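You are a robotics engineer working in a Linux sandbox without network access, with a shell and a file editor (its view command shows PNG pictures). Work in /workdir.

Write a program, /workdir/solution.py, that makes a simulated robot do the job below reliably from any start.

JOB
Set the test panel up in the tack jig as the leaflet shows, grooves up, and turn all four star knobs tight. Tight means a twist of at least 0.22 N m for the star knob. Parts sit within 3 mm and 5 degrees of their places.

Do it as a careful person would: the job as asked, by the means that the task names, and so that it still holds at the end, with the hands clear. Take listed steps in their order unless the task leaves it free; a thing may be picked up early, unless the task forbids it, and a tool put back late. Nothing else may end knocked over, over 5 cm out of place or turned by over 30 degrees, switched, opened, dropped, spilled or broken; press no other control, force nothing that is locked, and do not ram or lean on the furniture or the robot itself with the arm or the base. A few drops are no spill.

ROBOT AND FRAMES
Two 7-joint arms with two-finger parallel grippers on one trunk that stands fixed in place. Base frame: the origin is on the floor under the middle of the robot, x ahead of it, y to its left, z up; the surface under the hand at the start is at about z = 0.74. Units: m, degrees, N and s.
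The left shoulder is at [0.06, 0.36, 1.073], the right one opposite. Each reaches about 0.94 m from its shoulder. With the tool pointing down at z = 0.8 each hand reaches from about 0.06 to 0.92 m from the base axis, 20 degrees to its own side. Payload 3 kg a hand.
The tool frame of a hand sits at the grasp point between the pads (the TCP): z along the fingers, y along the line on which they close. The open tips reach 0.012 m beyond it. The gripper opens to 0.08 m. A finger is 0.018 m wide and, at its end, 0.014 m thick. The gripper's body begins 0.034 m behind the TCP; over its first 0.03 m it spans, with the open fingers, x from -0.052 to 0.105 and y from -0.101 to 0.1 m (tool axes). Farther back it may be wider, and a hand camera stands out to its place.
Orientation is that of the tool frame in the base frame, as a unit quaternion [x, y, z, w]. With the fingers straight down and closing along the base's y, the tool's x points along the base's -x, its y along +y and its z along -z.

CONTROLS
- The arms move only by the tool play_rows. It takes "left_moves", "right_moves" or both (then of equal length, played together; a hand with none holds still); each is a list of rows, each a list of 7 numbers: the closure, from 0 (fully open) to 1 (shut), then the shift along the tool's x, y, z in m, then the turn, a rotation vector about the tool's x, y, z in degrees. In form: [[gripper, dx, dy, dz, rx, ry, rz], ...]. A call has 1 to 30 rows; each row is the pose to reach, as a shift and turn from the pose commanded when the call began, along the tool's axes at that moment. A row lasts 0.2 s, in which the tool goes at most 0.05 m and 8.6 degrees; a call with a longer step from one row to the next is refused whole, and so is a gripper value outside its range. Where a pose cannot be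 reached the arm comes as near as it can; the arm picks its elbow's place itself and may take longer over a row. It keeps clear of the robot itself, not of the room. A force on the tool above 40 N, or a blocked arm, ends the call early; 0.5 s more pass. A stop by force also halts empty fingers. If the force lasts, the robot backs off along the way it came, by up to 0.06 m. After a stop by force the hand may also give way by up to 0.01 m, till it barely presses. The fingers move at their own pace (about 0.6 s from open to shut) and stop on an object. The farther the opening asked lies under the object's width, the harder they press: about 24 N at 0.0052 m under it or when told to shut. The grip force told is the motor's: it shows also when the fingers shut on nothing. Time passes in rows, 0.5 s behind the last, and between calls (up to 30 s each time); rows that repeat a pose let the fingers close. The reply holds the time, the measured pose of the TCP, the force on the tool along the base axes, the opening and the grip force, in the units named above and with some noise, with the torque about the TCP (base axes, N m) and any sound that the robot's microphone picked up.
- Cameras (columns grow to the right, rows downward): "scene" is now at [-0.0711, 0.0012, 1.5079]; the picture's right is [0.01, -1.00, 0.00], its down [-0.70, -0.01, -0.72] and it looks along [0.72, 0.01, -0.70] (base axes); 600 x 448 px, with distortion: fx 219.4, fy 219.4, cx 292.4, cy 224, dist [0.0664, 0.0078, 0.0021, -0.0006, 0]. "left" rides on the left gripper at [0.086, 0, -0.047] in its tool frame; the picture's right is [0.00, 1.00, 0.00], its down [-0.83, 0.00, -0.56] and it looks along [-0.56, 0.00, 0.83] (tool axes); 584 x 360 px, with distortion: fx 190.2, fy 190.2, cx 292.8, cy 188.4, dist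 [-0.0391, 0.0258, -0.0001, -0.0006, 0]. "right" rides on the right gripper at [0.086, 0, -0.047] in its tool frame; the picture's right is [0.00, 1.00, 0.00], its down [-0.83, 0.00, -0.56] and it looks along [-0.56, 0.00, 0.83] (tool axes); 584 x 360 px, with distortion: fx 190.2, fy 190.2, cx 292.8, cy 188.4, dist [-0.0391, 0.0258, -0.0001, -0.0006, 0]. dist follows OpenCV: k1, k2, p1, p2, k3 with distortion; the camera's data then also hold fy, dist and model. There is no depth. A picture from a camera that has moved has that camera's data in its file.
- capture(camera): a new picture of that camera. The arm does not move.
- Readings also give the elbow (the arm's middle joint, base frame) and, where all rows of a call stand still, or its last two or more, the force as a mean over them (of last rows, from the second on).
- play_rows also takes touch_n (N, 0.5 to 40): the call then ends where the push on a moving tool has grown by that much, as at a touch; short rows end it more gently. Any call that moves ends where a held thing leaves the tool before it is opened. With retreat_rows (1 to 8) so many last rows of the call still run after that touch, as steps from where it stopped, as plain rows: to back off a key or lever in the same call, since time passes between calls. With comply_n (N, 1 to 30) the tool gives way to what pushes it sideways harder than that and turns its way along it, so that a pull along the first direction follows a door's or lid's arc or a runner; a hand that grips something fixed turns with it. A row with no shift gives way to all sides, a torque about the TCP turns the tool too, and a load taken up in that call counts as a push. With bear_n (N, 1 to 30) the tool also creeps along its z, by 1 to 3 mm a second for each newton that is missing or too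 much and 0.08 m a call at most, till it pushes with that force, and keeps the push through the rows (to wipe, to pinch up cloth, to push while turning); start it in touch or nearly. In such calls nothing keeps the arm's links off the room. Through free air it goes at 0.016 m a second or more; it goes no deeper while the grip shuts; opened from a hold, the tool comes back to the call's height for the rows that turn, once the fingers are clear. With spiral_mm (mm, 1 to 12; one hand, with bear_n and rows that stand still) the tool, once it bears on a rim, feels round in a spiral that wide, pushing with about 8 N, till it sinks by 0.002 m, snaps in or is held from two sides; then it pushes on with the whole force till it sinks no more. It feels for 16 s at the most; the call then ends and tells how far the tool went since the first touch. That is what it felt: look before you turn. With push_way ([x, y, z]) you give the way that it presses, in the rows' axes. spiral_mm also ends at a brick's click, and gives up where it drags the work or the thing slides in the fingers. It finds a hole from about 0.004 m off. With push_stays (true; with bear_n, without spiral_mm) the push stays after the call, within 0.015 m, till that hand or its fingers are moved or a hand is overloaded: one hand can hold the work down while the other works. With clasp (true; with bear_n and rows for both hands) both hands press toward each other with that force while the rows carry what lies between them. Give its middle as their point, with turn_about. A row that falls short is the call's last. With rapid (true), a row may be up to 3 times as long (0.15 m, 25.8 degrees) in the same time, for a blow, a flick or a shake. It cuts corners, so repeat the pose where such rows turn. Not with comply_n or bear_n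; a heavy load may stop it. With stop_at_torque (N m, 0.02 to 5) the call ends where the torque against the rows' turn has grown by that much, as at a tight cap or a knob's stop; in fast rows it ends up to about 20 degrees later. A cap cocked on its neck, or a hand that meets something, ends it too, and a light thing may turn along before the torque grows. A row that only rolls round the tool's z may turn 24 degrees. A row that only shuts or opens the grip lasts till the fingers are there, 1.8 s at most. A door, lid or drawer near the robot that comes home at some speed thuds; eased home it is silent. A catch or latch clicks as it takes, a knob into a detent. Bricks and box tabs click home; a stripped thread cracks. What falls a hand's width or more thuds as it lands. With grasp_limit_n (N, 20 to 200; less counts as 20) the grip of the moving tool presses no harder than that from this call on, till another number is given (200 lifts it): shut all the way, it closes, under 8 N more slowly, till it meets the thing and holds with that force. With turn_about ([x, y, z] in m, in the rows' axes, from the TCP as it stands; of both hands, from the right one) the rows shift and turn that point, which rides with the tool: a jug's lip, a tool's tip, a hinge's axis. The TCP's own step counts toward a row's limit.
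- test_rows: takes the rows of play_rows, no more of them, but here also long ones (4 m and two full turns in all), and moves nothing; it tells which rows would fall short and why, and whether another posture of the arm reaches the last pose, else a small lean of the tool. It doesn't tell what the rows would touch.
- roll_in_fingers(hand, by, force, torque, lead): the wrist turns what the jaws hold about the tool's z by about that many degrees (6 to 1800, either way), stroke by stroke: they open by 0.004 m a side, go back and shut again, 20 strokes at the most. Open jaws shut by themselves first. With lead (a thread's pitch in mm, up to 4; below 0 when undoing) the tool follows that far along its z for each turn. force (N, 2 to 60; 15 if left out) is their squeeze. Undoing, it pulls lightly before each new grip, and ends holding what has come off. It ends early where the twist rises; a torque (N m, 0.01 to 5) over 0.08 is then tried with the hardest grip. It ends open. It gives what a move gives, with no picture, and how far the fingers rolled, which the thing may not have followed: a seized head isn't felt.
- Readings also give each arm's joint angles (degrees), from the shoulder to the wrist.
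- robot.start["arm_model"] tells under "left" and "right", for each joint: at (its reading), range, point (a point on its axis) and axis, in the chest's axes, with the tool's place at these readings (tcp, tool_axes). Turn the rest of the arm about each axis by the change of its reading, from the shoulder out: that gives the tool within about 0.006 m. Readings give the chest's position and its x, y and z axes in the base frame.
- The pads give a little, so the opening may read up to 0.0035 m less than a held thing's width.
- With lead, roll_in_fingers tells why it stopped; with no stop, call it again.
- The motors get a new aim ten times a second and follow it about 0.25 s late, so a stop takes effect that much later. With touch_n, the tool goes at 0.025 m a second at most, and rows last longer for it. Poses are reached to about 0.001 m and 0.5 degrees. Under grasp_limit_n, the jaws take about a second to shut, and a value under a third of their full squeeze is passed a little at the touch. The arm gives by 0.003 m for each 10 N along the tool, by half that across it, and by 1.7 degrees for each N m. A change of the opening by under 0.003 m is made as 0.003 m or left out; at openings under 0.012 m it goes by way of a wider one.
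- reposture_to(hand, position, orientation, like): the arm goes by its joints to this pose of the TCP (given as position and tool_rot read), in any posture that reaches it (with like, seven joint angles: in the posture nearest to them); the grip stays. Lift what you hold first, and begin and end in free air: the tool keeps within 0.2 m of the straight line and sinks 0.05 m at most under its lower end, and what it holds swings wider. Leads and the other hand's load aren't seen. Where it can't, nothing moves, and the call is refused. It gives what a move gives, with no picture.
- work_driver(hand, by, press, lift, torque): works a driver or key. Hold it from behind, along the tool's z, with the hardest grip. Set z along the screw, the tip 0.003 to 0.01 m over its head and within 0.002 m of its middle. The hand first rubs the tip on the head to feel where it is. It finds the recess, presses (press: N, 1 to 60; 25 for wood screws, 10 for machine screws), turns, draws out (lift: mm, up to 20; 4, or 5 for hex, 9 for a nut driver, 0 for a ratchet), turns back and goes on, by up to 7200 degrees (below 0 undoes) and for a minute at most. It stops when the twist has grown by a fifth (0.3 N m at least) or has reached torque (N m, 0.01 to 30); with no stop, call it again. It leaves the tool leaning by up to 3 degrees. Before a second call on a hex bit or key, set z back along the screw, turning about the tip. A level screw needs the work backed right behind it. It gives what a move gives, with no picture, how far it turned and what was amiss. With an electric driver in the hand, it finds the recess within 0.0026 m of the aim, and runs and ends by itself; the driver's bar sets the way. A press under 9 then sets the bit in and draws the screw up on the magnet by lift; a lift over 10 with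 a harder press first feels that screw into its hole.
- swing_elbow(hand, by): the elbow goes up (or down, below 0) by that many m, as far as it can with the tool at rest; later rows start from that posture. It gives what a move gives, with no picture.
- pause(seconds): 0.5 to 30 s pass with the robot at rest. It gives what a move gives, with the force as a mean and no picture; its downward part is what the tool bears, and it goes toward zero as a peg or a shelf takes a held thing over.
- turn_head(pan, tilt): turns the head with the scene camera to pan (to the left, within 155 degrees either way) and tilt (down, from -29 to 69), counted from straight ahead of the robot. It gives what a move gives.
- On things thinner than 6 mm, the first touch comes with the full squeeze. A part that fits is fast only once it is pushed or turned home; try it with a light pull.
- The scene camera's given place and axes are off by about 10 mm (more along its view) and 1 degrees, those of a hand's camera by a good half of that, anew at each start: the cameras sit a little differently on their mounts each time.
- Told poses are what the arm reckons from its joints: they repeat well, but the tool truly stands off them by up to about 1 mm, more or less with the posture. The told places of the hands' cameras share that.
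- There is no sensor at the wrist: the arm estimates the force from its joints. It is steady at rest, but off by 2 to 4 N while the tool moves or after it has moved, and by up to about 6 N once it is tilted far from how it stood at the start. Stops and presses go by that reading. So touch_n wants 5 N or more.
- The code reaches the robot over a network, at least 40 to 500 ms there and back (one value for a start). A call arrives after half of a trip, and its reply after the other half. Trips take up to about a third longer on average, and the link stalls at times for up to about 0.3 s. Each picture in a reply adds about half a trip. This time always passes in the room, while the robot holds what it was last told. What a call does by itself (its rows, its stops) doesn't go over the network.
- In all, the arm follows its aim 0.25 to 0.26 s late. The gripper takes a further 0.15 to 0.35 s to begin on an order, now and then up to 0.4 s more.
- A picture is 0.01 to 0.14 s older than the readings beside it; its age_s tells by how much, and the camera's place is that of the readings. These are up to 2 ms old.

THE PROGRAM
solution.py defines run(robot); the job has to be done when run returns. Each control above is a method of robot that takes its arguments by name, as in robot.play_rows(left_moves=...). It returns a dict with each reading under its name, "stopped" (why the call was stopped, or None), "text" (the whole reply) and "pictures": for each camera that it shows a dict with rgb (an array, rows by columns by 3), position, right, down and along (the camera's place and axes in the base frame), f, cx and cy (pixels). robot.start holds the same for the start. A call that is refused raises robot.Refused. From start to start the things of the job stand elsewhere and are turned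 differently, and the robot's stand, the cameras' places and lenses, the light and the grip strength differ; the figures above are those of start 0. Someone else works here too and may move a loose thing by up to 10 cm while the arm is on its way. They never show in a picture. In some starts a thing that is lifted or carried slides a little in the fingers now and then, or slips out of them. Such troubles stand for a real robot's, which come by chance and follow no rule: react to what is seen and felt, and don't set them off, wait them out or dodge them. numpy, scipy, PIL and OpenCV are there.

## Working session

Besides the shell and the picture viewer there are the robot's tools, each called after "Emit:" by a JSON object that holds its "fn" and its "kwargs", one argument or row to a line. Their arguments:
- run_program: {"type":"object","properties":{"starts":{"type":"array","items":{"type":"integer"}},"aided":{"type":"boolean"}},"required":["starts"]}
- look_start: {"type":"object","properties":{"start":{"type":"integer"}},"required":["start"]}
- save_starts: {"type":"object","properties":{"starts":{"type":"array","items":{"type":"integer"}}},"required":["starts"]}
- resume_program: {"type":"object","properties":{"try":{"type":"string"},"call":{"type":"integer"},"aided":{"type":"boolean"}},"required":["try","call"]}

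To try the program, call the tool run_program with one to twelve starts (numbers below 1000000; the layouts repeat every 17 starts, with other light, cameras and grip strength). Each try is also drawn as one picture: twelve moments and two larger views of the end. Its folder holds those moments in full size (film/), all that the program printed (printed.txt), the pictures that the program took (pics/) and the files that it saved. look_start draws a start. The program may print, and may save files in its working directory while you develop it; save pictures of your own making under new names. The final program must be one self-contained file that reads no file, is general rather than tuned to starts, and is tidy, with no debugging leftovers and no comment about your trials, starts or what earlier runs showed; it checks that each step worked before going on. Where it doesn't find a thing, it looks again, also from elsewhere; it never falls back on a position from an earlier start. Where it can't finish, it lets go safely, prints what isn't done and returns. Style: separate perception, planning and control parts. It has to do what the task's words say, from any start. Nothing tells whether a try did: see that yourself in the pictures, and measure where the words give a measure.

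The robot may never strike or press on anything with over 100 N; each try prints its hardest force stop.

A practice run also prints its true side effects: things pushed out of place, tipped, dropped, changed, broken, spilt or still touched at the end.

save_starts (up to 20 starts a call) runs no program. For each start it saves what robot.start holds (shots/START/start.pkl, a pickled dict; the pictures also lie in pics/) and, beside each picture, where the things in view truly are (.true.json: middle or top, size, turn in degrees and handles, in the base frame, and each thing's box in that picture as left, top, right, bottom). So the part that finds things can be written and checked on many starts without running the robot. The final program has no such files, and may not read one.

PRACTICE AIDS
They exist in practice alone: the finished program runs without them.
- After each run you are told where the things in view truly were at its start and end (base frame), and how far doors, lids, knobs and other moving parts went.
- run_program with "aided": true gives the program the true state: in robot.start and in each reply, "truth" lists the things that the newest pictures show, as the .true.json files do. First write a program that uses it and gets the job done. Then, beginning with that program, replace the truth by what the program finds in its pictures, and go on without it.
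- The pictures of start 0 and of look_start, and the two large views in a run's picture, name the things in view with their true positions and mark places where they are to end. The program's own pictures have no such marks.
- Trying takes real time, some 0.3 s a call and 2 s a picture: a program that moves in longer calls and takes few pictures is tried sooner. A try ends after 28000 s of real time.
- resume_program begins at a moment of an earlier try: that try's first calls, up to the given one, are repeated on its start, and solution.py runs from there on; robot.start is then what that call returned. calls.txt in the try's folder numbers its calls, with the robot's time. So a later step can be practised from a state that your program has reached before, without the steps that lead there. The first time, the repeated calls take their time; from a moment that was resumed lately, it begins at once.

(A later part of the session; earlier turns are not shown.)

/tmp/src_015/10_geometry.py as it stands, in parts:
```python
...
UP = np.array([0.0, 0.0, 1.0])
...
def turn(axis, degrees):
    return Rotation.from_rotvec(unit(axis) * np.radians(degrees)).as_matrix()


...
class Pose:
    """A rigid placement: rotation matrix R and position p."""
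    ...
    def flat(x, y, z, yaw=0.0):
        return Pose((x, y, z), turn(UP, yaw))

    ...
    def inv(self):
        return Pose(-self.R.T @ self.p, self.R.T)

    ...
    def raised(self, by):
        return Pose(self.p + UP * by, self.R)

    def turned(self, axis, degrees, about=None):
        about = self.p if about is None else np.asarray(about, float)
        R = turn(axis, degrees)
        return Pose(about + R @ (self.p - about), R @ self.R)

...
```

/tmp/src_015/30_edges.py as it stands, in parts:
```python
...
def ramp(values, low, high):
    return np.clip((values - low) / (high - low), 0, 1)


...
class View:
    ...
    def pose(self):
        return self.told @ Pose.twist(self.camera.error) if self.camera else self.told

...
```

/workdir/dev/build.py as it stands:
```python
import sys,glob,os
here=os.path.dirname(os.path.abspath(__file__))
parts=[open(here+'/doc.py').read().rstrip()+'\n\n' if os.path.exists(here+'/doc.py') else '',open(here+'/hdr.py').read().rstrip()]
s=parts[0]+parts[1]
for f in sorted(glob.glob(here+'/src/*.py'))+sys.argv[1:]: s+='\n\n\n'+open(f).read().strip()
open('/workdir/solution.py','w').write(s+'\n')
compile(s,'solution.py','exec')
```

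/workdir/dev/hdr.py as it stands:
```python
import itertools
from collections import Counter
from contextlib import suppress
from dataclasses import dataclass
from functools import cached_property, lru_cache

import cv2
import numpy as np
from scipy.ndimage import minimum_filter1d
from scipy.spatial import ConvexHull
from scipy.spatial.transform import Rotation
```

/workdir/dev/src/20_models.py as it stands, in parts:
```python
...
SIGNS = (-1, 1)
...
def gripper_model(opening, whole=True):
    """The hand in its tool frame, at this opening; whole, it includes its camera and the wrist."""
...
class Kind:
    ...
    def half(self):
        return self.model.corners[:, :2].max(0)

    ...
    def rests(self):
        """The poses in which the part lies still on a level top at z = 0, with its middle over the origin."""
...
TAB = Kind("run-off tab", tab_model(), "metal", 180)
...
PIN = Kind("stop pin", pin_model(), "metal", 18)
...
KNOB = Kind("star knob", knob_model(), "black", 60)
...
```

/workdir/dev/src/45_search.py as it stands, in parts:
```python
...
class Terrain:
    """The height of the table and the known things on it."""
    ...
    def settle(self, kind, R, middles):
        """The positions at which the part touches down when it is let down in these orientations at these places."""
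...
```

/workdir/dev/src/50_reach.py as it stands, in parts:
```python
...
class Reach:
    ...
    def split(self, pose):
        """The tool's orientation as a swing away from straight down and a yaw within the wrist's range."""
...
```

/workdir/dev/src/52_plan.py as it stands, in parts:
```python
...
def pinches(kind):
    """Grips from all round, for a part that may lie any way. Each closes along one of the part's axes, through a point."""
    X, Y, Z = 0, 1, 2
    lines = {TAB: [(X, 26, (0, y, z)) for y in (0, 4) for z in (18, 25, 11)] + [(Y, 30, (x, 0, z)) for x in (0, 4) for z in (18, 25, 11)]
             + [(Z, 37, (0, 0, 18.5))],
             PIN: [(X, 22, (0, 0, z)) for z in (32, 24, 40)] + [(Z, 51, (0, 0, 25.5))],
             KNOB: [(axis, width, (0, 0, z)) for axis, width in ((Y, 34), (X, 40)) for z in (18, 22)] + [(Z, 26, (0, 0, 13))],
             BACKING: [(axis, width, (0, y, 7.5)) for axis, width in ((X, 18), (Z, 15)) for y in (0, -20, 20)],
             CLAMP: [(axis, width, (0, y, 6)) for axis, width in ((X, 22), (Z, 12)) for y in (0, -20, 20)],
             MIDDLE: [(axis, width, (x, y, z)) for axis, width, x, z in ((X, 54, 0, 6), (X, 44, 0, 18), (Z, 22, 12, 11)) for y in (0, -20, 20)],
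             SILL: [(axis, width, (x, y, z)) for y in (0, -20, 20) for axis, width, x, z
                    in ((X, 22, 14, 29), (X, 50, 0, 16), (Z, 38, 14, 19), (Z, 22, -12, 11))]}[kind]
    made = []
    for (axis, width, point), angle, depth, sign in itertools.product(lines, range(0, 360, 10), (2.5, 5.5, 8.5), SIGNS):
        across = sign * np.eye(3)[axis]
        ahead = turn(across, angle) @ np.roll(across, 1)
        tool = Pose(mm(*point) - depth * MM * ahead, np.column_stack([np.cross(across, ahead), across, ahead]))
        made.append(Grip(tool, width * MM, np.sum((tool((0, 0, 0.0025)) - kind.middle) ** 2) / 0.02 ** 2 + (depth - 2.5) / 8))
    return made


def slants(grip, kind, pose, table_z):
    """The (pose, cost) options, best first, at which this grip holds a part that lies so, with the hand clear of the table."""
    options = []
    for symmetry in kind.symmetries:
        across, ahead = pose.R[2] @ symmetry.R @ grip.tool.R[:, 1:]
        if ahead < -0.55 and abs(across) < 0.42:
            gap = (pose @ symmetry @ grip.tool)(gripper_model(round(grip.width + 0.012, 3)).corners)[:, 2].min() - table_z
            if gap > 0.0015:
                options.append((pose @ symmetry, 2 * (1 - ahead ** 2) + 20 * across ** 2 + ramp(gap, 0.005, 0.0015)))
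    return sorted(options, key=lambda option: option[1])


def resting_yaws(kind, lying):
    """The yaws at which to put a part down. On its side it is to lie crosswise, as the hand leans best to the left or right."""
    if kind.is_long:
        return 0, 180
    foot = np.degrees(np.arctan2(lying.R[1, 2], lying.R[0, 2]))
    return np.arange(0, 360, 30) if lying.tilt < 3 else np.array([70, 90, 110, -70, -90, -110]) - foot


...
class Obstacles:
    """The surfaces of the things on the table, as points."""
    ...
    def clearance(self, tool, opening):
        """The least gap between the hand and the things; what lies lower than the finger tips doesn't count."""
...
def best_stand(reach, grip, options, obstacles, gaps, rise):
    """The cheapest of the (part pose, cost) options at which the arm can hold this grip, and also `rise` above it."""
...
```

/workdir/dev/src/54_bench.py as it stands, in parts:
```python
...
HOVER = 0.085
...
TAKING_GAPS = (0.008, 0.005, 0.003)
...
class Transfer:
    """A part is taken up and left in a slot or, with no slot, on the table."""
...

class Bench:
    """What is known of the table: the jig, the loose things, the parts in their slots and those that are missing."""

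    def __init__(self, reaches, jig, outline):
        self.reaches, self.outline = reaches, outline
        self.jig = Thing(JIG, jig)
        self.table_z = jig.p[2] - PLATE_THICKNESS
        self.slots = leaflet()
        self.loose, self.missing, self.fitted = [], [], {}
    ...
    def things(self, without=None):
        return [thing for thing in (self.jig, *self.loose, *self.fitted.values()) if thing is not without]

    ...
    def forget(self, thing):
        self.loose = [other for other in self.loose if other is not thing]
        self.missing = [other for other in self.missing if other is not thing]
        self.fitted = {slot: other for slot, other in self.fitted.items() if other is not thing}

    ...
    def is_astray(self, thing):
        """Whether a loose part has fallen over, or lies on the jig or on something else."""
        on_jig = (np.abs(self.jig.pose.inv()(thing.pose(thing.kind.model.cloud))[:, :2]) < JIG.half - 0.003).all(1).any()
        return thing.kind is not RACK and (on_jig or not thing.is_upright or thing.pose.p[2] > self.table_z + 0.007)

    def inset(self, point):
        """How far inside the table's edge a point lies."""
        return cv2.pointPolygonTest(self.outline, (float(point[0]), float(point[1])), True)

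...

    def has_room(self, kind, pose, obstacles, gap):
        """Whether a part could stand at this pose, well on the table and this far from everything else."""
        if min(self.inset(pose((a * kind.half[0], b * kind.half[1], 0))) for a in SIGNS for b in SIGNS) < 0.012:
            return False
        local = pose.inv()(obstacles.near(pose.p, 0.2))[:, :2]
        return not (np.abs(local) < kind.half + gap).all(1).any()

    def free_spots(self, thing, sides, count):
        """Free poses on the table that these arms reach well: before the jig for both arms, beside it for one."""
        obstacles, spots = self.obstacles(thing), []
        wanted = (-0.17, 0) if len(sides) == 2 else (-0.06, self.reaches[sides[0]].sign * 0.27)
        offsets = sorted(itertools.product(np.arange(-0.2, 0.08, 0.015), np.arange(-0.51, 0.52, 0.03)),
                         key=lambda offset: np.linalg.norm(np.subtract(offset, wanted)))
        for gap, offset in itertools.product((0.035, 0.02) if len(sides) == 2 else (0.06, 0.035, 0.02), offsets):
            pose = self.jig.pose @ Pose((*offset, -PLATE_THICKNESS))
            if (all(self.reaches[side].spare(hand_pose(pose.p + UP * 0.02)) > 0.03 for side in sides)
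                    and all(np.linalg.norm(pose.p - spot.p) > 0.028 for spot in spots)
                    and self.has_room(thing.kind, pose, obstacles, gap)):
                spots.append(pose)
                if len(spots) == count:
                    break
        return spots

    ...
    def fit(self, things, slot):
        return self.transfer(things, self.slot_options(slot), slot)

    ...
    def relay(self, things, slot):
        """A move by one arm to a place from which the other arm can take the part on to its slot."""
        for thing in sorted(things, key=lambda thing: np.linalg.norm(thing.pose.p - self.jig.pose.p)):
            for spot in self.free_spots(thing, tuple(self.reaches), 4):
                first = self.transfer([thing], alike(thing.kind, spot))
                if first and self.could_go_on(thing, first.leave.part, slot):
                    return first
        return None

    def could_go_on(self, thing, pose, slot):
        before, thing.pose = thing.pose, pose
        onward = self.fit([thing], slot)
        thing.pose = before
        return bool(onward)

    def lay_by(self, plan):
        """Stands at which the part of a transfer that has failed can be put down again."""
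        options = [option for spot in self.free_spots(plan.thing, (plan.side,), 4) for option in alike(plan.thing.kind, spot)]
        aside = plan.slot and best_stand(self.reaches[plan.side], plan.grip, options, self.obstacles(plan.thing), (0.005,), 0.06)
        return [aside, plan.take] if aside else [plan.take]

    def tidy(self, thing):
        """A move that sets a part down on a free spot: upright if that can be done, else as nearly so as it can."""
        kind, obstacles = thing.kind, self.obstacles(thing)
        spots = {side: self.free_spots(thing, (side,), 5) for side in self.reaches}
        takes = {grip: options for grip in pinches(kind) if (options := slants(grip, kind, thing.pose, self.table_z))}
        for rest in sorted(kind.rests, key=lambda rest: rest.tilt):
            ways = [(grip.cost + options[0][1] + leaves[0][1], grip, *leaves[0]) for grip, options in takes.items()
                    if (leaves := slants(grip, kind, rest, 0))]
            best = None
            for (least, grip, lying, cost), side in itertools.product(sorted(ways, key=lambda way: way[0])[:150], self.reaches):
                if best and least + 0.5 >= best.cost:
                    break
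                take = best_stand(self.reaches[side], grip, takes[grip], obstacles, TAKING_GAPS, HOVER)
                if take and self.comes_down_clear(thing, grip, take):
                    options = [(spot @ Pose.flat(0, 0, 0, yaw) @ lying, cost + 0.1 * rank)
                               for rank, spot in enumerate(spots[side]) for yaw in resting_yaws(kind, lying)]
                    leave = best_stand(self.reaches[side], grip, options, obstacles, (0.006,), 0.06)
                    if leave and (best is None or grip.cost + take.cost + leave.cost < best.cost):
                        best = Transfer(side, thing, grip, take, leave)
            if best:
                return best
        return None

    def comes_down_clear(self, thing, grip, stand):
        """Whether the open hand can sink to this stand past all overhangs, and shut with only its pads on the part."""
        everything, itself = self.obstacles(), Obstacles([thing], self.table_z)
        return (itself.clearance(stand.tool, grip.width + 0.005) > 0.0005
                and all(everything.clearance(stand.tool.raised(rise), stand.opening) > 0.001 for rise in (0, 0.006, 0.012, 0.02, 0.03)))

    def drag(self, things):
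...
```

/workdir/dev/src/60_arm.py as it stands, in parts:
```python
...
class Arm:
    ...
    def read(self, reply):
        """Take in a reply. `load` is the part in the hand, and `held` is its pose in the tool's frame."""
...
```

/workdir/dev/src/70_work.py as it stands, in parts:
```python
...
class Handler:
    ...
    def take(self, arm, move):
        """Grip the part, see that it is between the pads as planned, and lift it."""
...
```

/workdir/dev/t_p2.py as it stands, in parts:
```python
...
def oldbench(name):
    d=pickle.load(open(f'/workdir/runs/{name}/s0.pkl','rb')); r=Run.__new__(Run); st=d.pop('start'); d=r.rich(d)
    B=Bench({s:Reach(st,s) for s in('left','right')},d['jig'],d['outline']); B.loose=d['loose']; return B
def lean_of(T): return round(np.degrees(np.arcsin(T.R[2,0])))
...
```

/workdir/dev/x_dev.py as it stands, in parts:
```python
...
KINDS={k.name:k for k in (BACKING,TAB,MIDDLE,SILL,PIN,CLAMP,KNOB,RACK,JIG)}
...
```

```bash
cd /workdir/dev; cat > t_p3.py <<'EOF'
# tidy planner on synthetic tumbles
from t_p2 import *
rng=np.random.default_rng(int(sys.argv[1])); kinds=[KINDS[k] for k in sys.argv[2].split(',')]
B=oldbench('014_start3')
for trial in range(int(sys.argv[3])):
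    kind=kinds[trial%len(kinds)]
    B=oldbench('014_start3')
    for slot in B.slots:
        if slot.kind is kind: break
        t=[t for t in B.loose if t.kind is slot.kind][0]; B.forget(t); t.pose=B.jig.pose@slot.place; B.fitted[slot]=t
    t=[t for t in B.loose if t.kind is kind][0]; B.forget(t)
    ter=Terrain(B.things(),B.table_z)
    while True:
        rest=kind.rests[rng.integers(1,len(kind.rests))]; R=turn(UP,rng.uniform(0,360))@rest.R
        c=np.array([rng.uniform(.56,.85),rng.uniform(-.35,.3),0.8]); p=ter.settle(kind,R[None],c[None])[0]
        t.pose=Pose(p,R); low=t.pose(kind.model.corners)[:,2].min()-B.table_z
        if low<0.001 or abs(low-0.02)<0.001 and (np.abs(B.jig.pose.inv()(t.centre))[:2]<(0.1,0.13)).all(): break
    B.loose.append(t); out=[]; t0=time.time()
    for k in range(4):
        if not B.is_astray(t): break
        m=B.tidy(t)
        if not m: out.append('NONE'); break
        out.append(f"{m.side[0]} {m.cost:.1f} >{m.leave.part.tilt:.0f} lean {lean_of(m.take.tool)}>{lean_of(m.leave.tool)} w{m.grip.width*1000:.0f} to {np.round(m.leave.part.p[:2],2)}"); t.pose=m.leave.part
    print(kind.name[-4:],np.round(c[:2],2),f'z{low*1000:.0f} tilt {rest.tilt:.0f}',' | '.join(out),f'{time.time()-t0:.0f}s')
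EOF
timeout 550 python t_p3.py 0 "run-off tab,stop pin,star knob" 24
```

```text
 tab [ 0.57 -0.34] z0 tilt 90 r 5.0 >0 lean 50>-40 w30 to [ 0.57 -0.07] 1s
 pin [ 0.81 -0.33] z0 tilt 180 r 4.0 >90 lean -40>50 w22 to [ 0.56 -0.27] | r 5.8 >0 lean 40>-50 w22 to [ 0.57 -0.25] 1s
knob [ 0.68 -0.33] z0 tilt 180 r 1.3 >180 lean 0>0 w40 to [ 0.57 -0.22] | l 1.1 >180 lean 0>0 w34 to [0.69 0.32] | l 1.0 >180 lean 0>0 w34 to [0.69 0.32] | l 1.0 >180 lean 0>0 w34 to [0.69 0.32] 1s
 tab [0.85 0.29] z0 tilt 90 l 0.7 >90 lean 10>10 w26 to [0.58 0.3 ] | l 3.0 >0 lean 50>-40 w26 to [0.57 0.32] 1s
 pin [0.82 0.26] z0 tilt 90 l 4.5 >0 lean 50>-40 w22 to [0.69 0.32] 0s
knob [ 0.73 -0.14] z-0 tilt 53 NONE 3s
 tab [0.63 0.22] z0 tilt 180 l 3.0 >90 lean -40>50 w26 to [0.56 0.3 ] | l 0.3 >90 lean 0>0 w37 to [0.58 0.34] | l 3.0 >0 lean 50>-40 w26 to [0.57 0.32] 1s
 pin [ 0.66 -0.25] z0 tilt 180 r 0.7 >180 lean 0>0 w22 to [ 0.57 -0.25] | l 3.8 >90 lean -40>50 w22 to [0.7  0.34] | l 4.6 >0 lean 50>-40 w22 to [0.69 0.32] 2s
knob [ 0.63 -0.32] z0 tilt 180 r 1.0 >180 lean 0>0 w34 to [ 0.57 -0.22] | l 1.1 >180 lean 0>0 w34 to [0.69 0.32] | l 1.0 >180 lean 0>0 w34 to [0.69 0.32] | l 1.0 >180 lean 0>0 w34 to [0.69 0.32] 1s
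 tab [ 0.62 -0.29] z0 tilt 180 r 2.7 >90 lean -40>50 w26 to [ 0.56 -0.05] | l 0.1 >90 lean 0>0 w37 to [0.58 0.34] | l 3.0 >0 lean 50>-40 w26 to [0.57 0.32] 1s
 pin [0.69 0.27] z0 tilt 180 l 3.8 >90 lean -40>50 w22 to [0.7  0.34] | l 4.6 >0 lean 50>-40 w22 to [0.69 0.32] 1s
knob [0.77 0.26] z-0 tilt 53 l 2.9 >0 lean -3>50 w40 to [0.69 0.32] 1s
 tab [0.6  0.28] z0 tilt 90 l 0.0 >90 lean 0>0 w30 to [0.56 0.34] | l 0.0 >90 lean 0>0 w30 to [0.56 0.34] | l 0.0 >90 lean 0>0 w30 to [0.56 0.34] | l 0.0 >90 lean 0>0 w30 to [0.56 0.34] 2s
 pin [0.58 0.2 ] z0 tilt 180 l 3.8 >90 lean -40>50 w22 to [0.7  0.34] | l 4.6 >0 lean 50>-40 w22 to [0.69 0.32] 1s
knob [0.68 0.28] z0 tilt 90 l 0.5 >53 lean 20>-17 w40 to [0.69 0.33] | l 0.9 >0 lean 23>-30 w40 to [0.69 0.32] 1s
 tab [ 0.81 -0.26] z0 tilt 90 NONE 2s
 pin [ 0.8  -0.34] z0 tilt 180 r 3.9 >90 lean -40>50 w22 to [ 0.56 -0.27] | r 5.8 >0 lean 40>-50 w22 to [ 0.57 -0.25] 1s
knob [0.58 0.07] z0 tilt 180 l 1.1 >180 lean 0>0 w34 to [0.69 0.32] | l 1.0 >180 lean 0>0 w34 to [0.69 0.32] | l 1.0 >180 lean 0>0 w34 to [0.69 0.32] | l 1.0 >180 lean 0>0 w34 to [0.69 0.32] 1s
 tab [ 0.58 -0.1 ] z0 tilt 90 l 4.2 >0 lean 50>-40 w26 to [0.57 0.32] 0s
 pin [0.84 0.15] z20 tilt 90 NONE 5s
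knob [0.64 0.21] z0 tilt 90 l 0.0 >90 lean 0>0 w26 to [0.68 0.3 ] | l 3.8 >0 lean 50>-40 w40 to [0.69 0.32] 2s
 tab [0.61 0.22] z0 tilt 90 l 0.7 >90 lean 0>0 w30 to [0.58 0.3 ] | l 3.0 >0 lean 50>-40 w30 to [0.57 0.32] 1s
 pin [0.84 0.25] z0 tilt 90 l 5.3 >0 lean 50>-40 w22 to [0.69 0.32] 0s
knob [ 0.81 -0.19] z0 tilt 180 r 1.1 >180 lean 0>0 w40 to [ 0.57 -0.22] | l 1.1 >180 lean 0>0 w34 to [0.69 0.32] | l 1.0 >180 lean 0>0 w34 to [0.69 0.32] | l 1.0 >180 lean 0>0 w34 to [0.69 0.32] 1s
```

```bash
cd /workdir/dev; python - <<'EOF'
p='src/52_plan.py'; s=open(p).read()
s=s.replace('''for z in (18, 22)] + [(Z, 26, (0, 0, 13))],''','''for z in (18, 22)]
             + [(X, 18, (0, 0, 3)), (Z, 26, (0, 0, 13))],''')
s=s.replace("itertools.product(lines, range(0, 360, 10), (2.5, 5.5, 8.5), SIGNS)","itertools.product(lines, range(0, 360, 5), (2.5, 5.5, 8.5), SIGNS)")
a=s.index('def slants'); b=s.index('def resting_yaws')
s=s[:a]+'''def slants(grip, poses, table_z):
    """The (pose, cost) options, best first, among these poses of a part at which this grip keeps the hand off the table."""
    options = []
    for pose in poses:
        across, ahead = pose.R[2] @ grip.tool.R[:, 1:]
        if ahead < -0.55 and abs(across) < 0.42:
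            gap = (pose @ grip.tool)(gripper_model(round(grip.width + 0.012, 3)).corners)[:, 2].min() - table_z
            if gap > 0.0015:
                options.append((pose, 2 * (1 - ahead ** 2) + 20 * across ** 2 + ramp(gap, 0.005, 0.0015)))
    return sorted(options, key=lambda option: option[1])


def releases(kind, rest):
    """The (poses, cost) from which a part settles into this rest: as it is or, if it is steady there, a little tipped."""
    steady = kind in (TAB, KNOB) or kind is PIN and 45 < rest.tilt < 135
    tipped = [rest.turned(axis, angle) for axis in np.eye(3)[:2] for angle in (-15, -10, 10, 15)] if steady else []
    tipped = [pose.raised(-pose(kind.model.corners)[:, 2].min()) for pose in tipped]
    return [([pose @ symmetry for pose in poses for symmetry in kind.symmetries], cost) for poses, cost in (([rest], 0), (tipped, 1))]


'''+s[b:]
s=s.replace('''    foot = np.degrees(np.arctan2(lying.R[1, 2], lying.R[0, 2]))
    return np.arange(0, 360, 30) if lying.tilt < 3 else np.array([70, 90, 110, -70, -90, -110]) - foot''','''    top = np.degrees(np.arctan2(lying.R[1, 2], lying.R[0, 2]))
    return np.array([60, 90, 120, -60, -90, -120]) - top if 30 < lying.tilt < 150 else np.arange(0, 360, 30)''')
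open(p,'w').write(s)
p='src/54_bench.py'; s=open(p).read()
a=s.index('    def tidy('); b=s.index('    def comes_down_clear')
s=s[:a]+'''    def tidy(self, thing, tilt_below=181):
        """A move that sets a part down on a free spot: upright, or else in a way that lets the next move right it further."""
        poses = [thing.pose @ symmetry for symmetry in thing.kind.symmetries]
        takes = {grip: options for grip in pinches(thing.kind) if (options := slants(grip, poses, self.table_z))}
        for rest in sorted((rest for rest in thing.kind.rests if rest.tilt < tilt_below), key=lambda rest: rest.tilt):
            for move in itertools.islice(self.turnings(thing, takes, rest), 8):
                up = move.leave.part.R @ max((rest.R[2] @ s.R for s in thing.kind.symmetries), key=lambda v: v @ move.leave.part.R[2])
                with supposing(thing, move.leave.part.turned(np.cross(up, UP), np.degrees(np.arccos(min(up[2], 1))))):
                    thing.pose = thing.pose.raised(self.table_z - thing.pose(thing.kind.model.corners)[:, 2].min())
                    if rest.tilt < 3 or thing.kind.is_long or self.tidy(thing, rest.tilt - 5):
                        return move
        return None

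    def turnings(self, thing, takes, rest):
        """Moves, the best first, that leave a part in this rest at one free spot and yaw after another."""
        kind, obstacles, given = thing.kind, self.obstacles(thing), []
        spots = {side: self.free_spots(thing, (side,), 6) for side in self.reaches}
        ways = [(grip.cost + options[0][1] + leaves[0][1] + extra, grip, leaves[0][0], leaves[0][1] + extra)
                for poses, extra in releases(kind, rest) for grip, options in takes.items() if (leaves := slants(grip, poses, 0))]
        ways.sort(key=lambda way: way[0])

        @lru_cache(maxsize=None)
        def take_with(grip, side):
            stand = best_stand(self.reaches[side], grip, takes[grip], obstacles, TAKING_GAPS, HOVER)
            return stand if stand and self.comes_down_clear(thing, grip, stand) else None

        while True:
            best = None
            for (least, grip, lying, cost), side in itertools.product(ways[:400], self.reaches):
                if best and least + 0.5 >= best.cost:
                    break
                if take_with(grip, side):
                    options = [(spot @ Pose.flat(0, 0, 0, yaw) @ lying, cost + 0.1 * rank)
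                               for rank, spot in enumerate(spots[side]) for yaw in resting_yaws(kind, lying)]
                    options = [(pose, cost) for pose, cost in options if not any(
                        np.linalg.norm(pose.p - other.p) < 0.04 and pose.R[:, 2] @ other.R[:, 2] > 0.7 for other in given)]
                    leave = best_stand(self.reaches[side], grip, options, obstacles, (0.006,), 0.06)
                    if leave and (best is None or grip.cost + take_with(grip, side).cost + leave.cost < best.cost):
                        best = Transfer(side, thing, grip, take_with(grip, side), leave)
            if best is None:
                return
            given.append(best.leave.part)
            yield best

'''+s[b:]
a=s.index('    def could_go_on'); b=s.index('    def lay_by')
s=s[:a]+s[b:]
s=s.replace('''                if first and self.could_go_on(thing, first.leave.part, slot):
                    return first
''','''                with supposing(thing, first.leave.part if first else spot):
                    if first and self.fit([thing], slot):
                        return first
''')
s=s.replace('''class Bench:''','''@contextmanager
def supposing(thing, pose):
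    """For planning ahead: the thing is at this pose for the time being."""
    before, thing.pose = thing.pose, pose
    try:
        yield
    finally:
        thing.pose = before


class Bench:''')
s=s.replace('''        everything, itself = self.obstacles(), Obstacles([thing], self.table_z)
        return (itself.clearance(stand.tool, grip.width + 0.005) > 0.0005
                and all(everything.clearance(stand.tool.raised(rise), stand.opening) > 0.001 for rise in (0, 0.006, 0.012, 0.02, 0.03)))
''','''        if Obstacles([thing], self.table_z).clearance(stand.tool, grip.width + 0.005) < 0.0005:
            return False
        everything = self.obstacles()
        return all(everything.clearance(stand.tool.raised(rise), stand.opening) > 0.001 for rise in (0, 0.006, 0.012, 0.02, 0.03))
''')
open(p,'w').write(s)
p='hdr.py'; s=open(p).read()
s=s.replace("import suppress","import contextmanager, suppress")
open(p,'w').write(s)
EOF
sed -i 's/t.pose=m.leave.part$/t.pose=squared(kind,m.leave.part,B)/' t_p3.py; sed -i '2a def squared(kind,pose,B):\n    v=max((r.R[2]@s.R for r in kind.rests for s in kind.symmetries),key=lambda v:v@pose.R[2]); up=pose.R@v; q=pose.turned(np.cross(up,UP),np.degrees(np.arccos(min(up[2],1)))); return q.raised(B.table_z-q(kind.model.corners)[:,2].min())' t_p3.py; timeout 550 python t_p3.py 0 "run-off tab,stop pin,star knob" 24
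```

```text
 tab [ 0.57 -0.34] z0 tilt 90 r 2.9 >15 lean -20>55 w30 to [ 0.57 -0.07] 1s
 pin [ 0.81 -0.33] z0 tilt 180 r 2.8 >105 lean 50>-25 w22 to [ 0.56 -0.27] | r 4.3 >0 lean 50>-40 w22 to [ 0.57 -0.25] 2s
knob [ 0.68 -0.33] z0 tilt 180 r 3.5 >90 lean -35>55 w18 to [ 0.57 -0.2 ] | r 2.6 >15 lean -30>45 w40 to [ 0.57 -0.22] 2s
 tab [0.85 0.29] z0 tilt 90 l 0.7 >90 lean 10>10 w26 to [0.58 0.3 ] | l 2.2 >0 lean -35>55 w26 to [0.57 0.32] 3s
 pin [0.82 0.26] z0 tilt 90 l 3.9 >0 lean -35>55 w22 to [0.69 0.32] 0s
knob [ 0.73 -0.14] z-0 tilt 53 NONE 8s
 tab [0.63 0.22] z0 tilt 180 l 2.9 >90 lean 55>-35 w26 to [0.56 0.34] | l 4.6 >15 lean 35>-40 w26 to [0.57 0.32] 3s
 pin [ 0.66 -0.25] z0 tilt 180 r 4.4 >105 lean -30>45 w22 to [ 0.58 -0.23] | r 3.8 >0 lean 50>-40 w22 to [ 0.57 -0.25] 14s
knob [ 0.63 -0.32] z0 tilt 180 r 3.4 >90 lean -35>55 w18 to [ 0.57 -0.2 ] | r 2.6 >15 lean -30>45 w40 to [ 0.57 -0.22] 2s
 tab [ 0.62 -0.29] z0 tilt 180 r 2.4 >90 lean 55>-35 w26 to [ 0.57 -0.09] | l 2.2 >0 lean -35>55 w26 to [0.57 0.32] 2s
 pin [0.69 0.27] z0 tilt 180 l 2.6 >105 lean 55>-20 w22 to [0.68 0.34] | l 4.2 >0 lean 45>-45 w22 to [0.69 0.32] 2s
knob [0.77 0.26] z-0 tilt 53 l 2.9 >0 lean -3>50 w40 to [0.69 0.32] 3s
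 tab [0.6  0.28] z0 tilt 90 l 3.1 >15 lean -20>55 w30 to [0.57 0.32] 0s
 pin [0.58 0.2 ] z0 tilt 180 l 2.6 >105 lean 55>-20 w22 to [0.68 0.34] | l 4.2 >0 lean 45>-45 w22 to [0.69 0.32] 2s
knob [0.68 0.28] z0 tilt 90 l 2.6 >15 lean -30>45 w40 to [0.69 0.32] 0s
 tab [ 0.81 -0.26] z0 tilt 90 NONE 7s
 pin [ 0.8  -0.34] z0 tilt 180 r 2.7 >105 lean 50>-25 w22 to [ 0.56 -0.27] | r 4.3 >0 lean 50>-40 w22 to [ 0.57 -0.25] 2s
knob [0.58 0.07] z0 tilt 180 l 3.5 >90 lean -35>55 w18 to [0.7  0.33] | l 2.8 >15 lean -30>45 w40 to [0.69 0.32] 2s
 tab [ 0.58 -0.1 ] z0 tilt 90 r 3.2 >15 lean -20>55 w26 to [ 0.57 -0.07] 1s
 pin [0.84 0.15] z20 tilt 90 NONE 13s
knob [0.64 0.21] z0 tilt 90 l 0.0 >90 lean 0>0 w26 to [0.68 0.31] | l 2.6 >15 lean -30>45 w40 to [0.69 0.32] 7s
 tab [0.61 0.22] z0 tilt 90 l 3.0 >15 lean -20>55 w30 to [0.57 0.32] 0s
 pin [0.84 0.25] z0 tilt 90 l 4.1 >0 lean -35>55 w22 to [0.69 0.32] 0s
knob [ 0.81 -0.19] z0 tilt 180 r 3.8 >105 lean 40>-35 w18 to [ 0.56 -0.23] | l 2.6 >15 lean -30>45 w40 to [0.69 0.32] 3s
```

```bash
cd /workdir/dev; python - <<'EOF'
p='src/54_bench.py'; s=open(p).read()
s=s.replace('''    def has_room(self, kind, pose, obstacles, gap):
        """Whether a part could stand at this pose, well on the table and this far from everything else."""
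        if min(self.inset(pose((a * kind.half[0], b * kind.half[1], 0))) for a in SIGNS for b in SIGNS) < 0.012:''','''    def has_room(self, kind, pose, obstacles, gap, border=0.012):
        """Whether a part could stand at this pose, with this gap to everything else and this border to the table's edge."""
        if min(self.inset(pose((a * kind.half[0], b * kind.half[1], 0))) for a in SIGNS for b in SIGNS) < border:''')
s=s.replace("and self.has_room(thing.kind, pose, obstacles, gap)):","and self.has_room(thing.kind, pose, obstacles, gap, 0.012 if len(sides) == 2 else gap)):")
open(p,'w').write(s)
EOF
python t_p2.py 014_start5 | cut -c1-100 | grep -v FIT; python build.py x_dev.py
```

```text
DRAG sill plank [882.8, 334.5, 738.9] [-59.3, -9.2, 0.0] lean 24 0.1s
MOVE stop pin right 0.0 [763.1, -163.7, 768.4] tilt 0>0 lean 8>8 w 22.0 to [584.7, 49.8, 738.9] 3.6s
MOVE clamp bar right 1.2 [841.2, -236.3, 744.9] tilt 0>0 lean 22>22 w 22.0 to [554.7, 79.8, 738.9] 1
DRAG clamp bar [913.9, -195.9, 738.9] [-70.4, -47.4, 0.0] lean 35 0.2s
```

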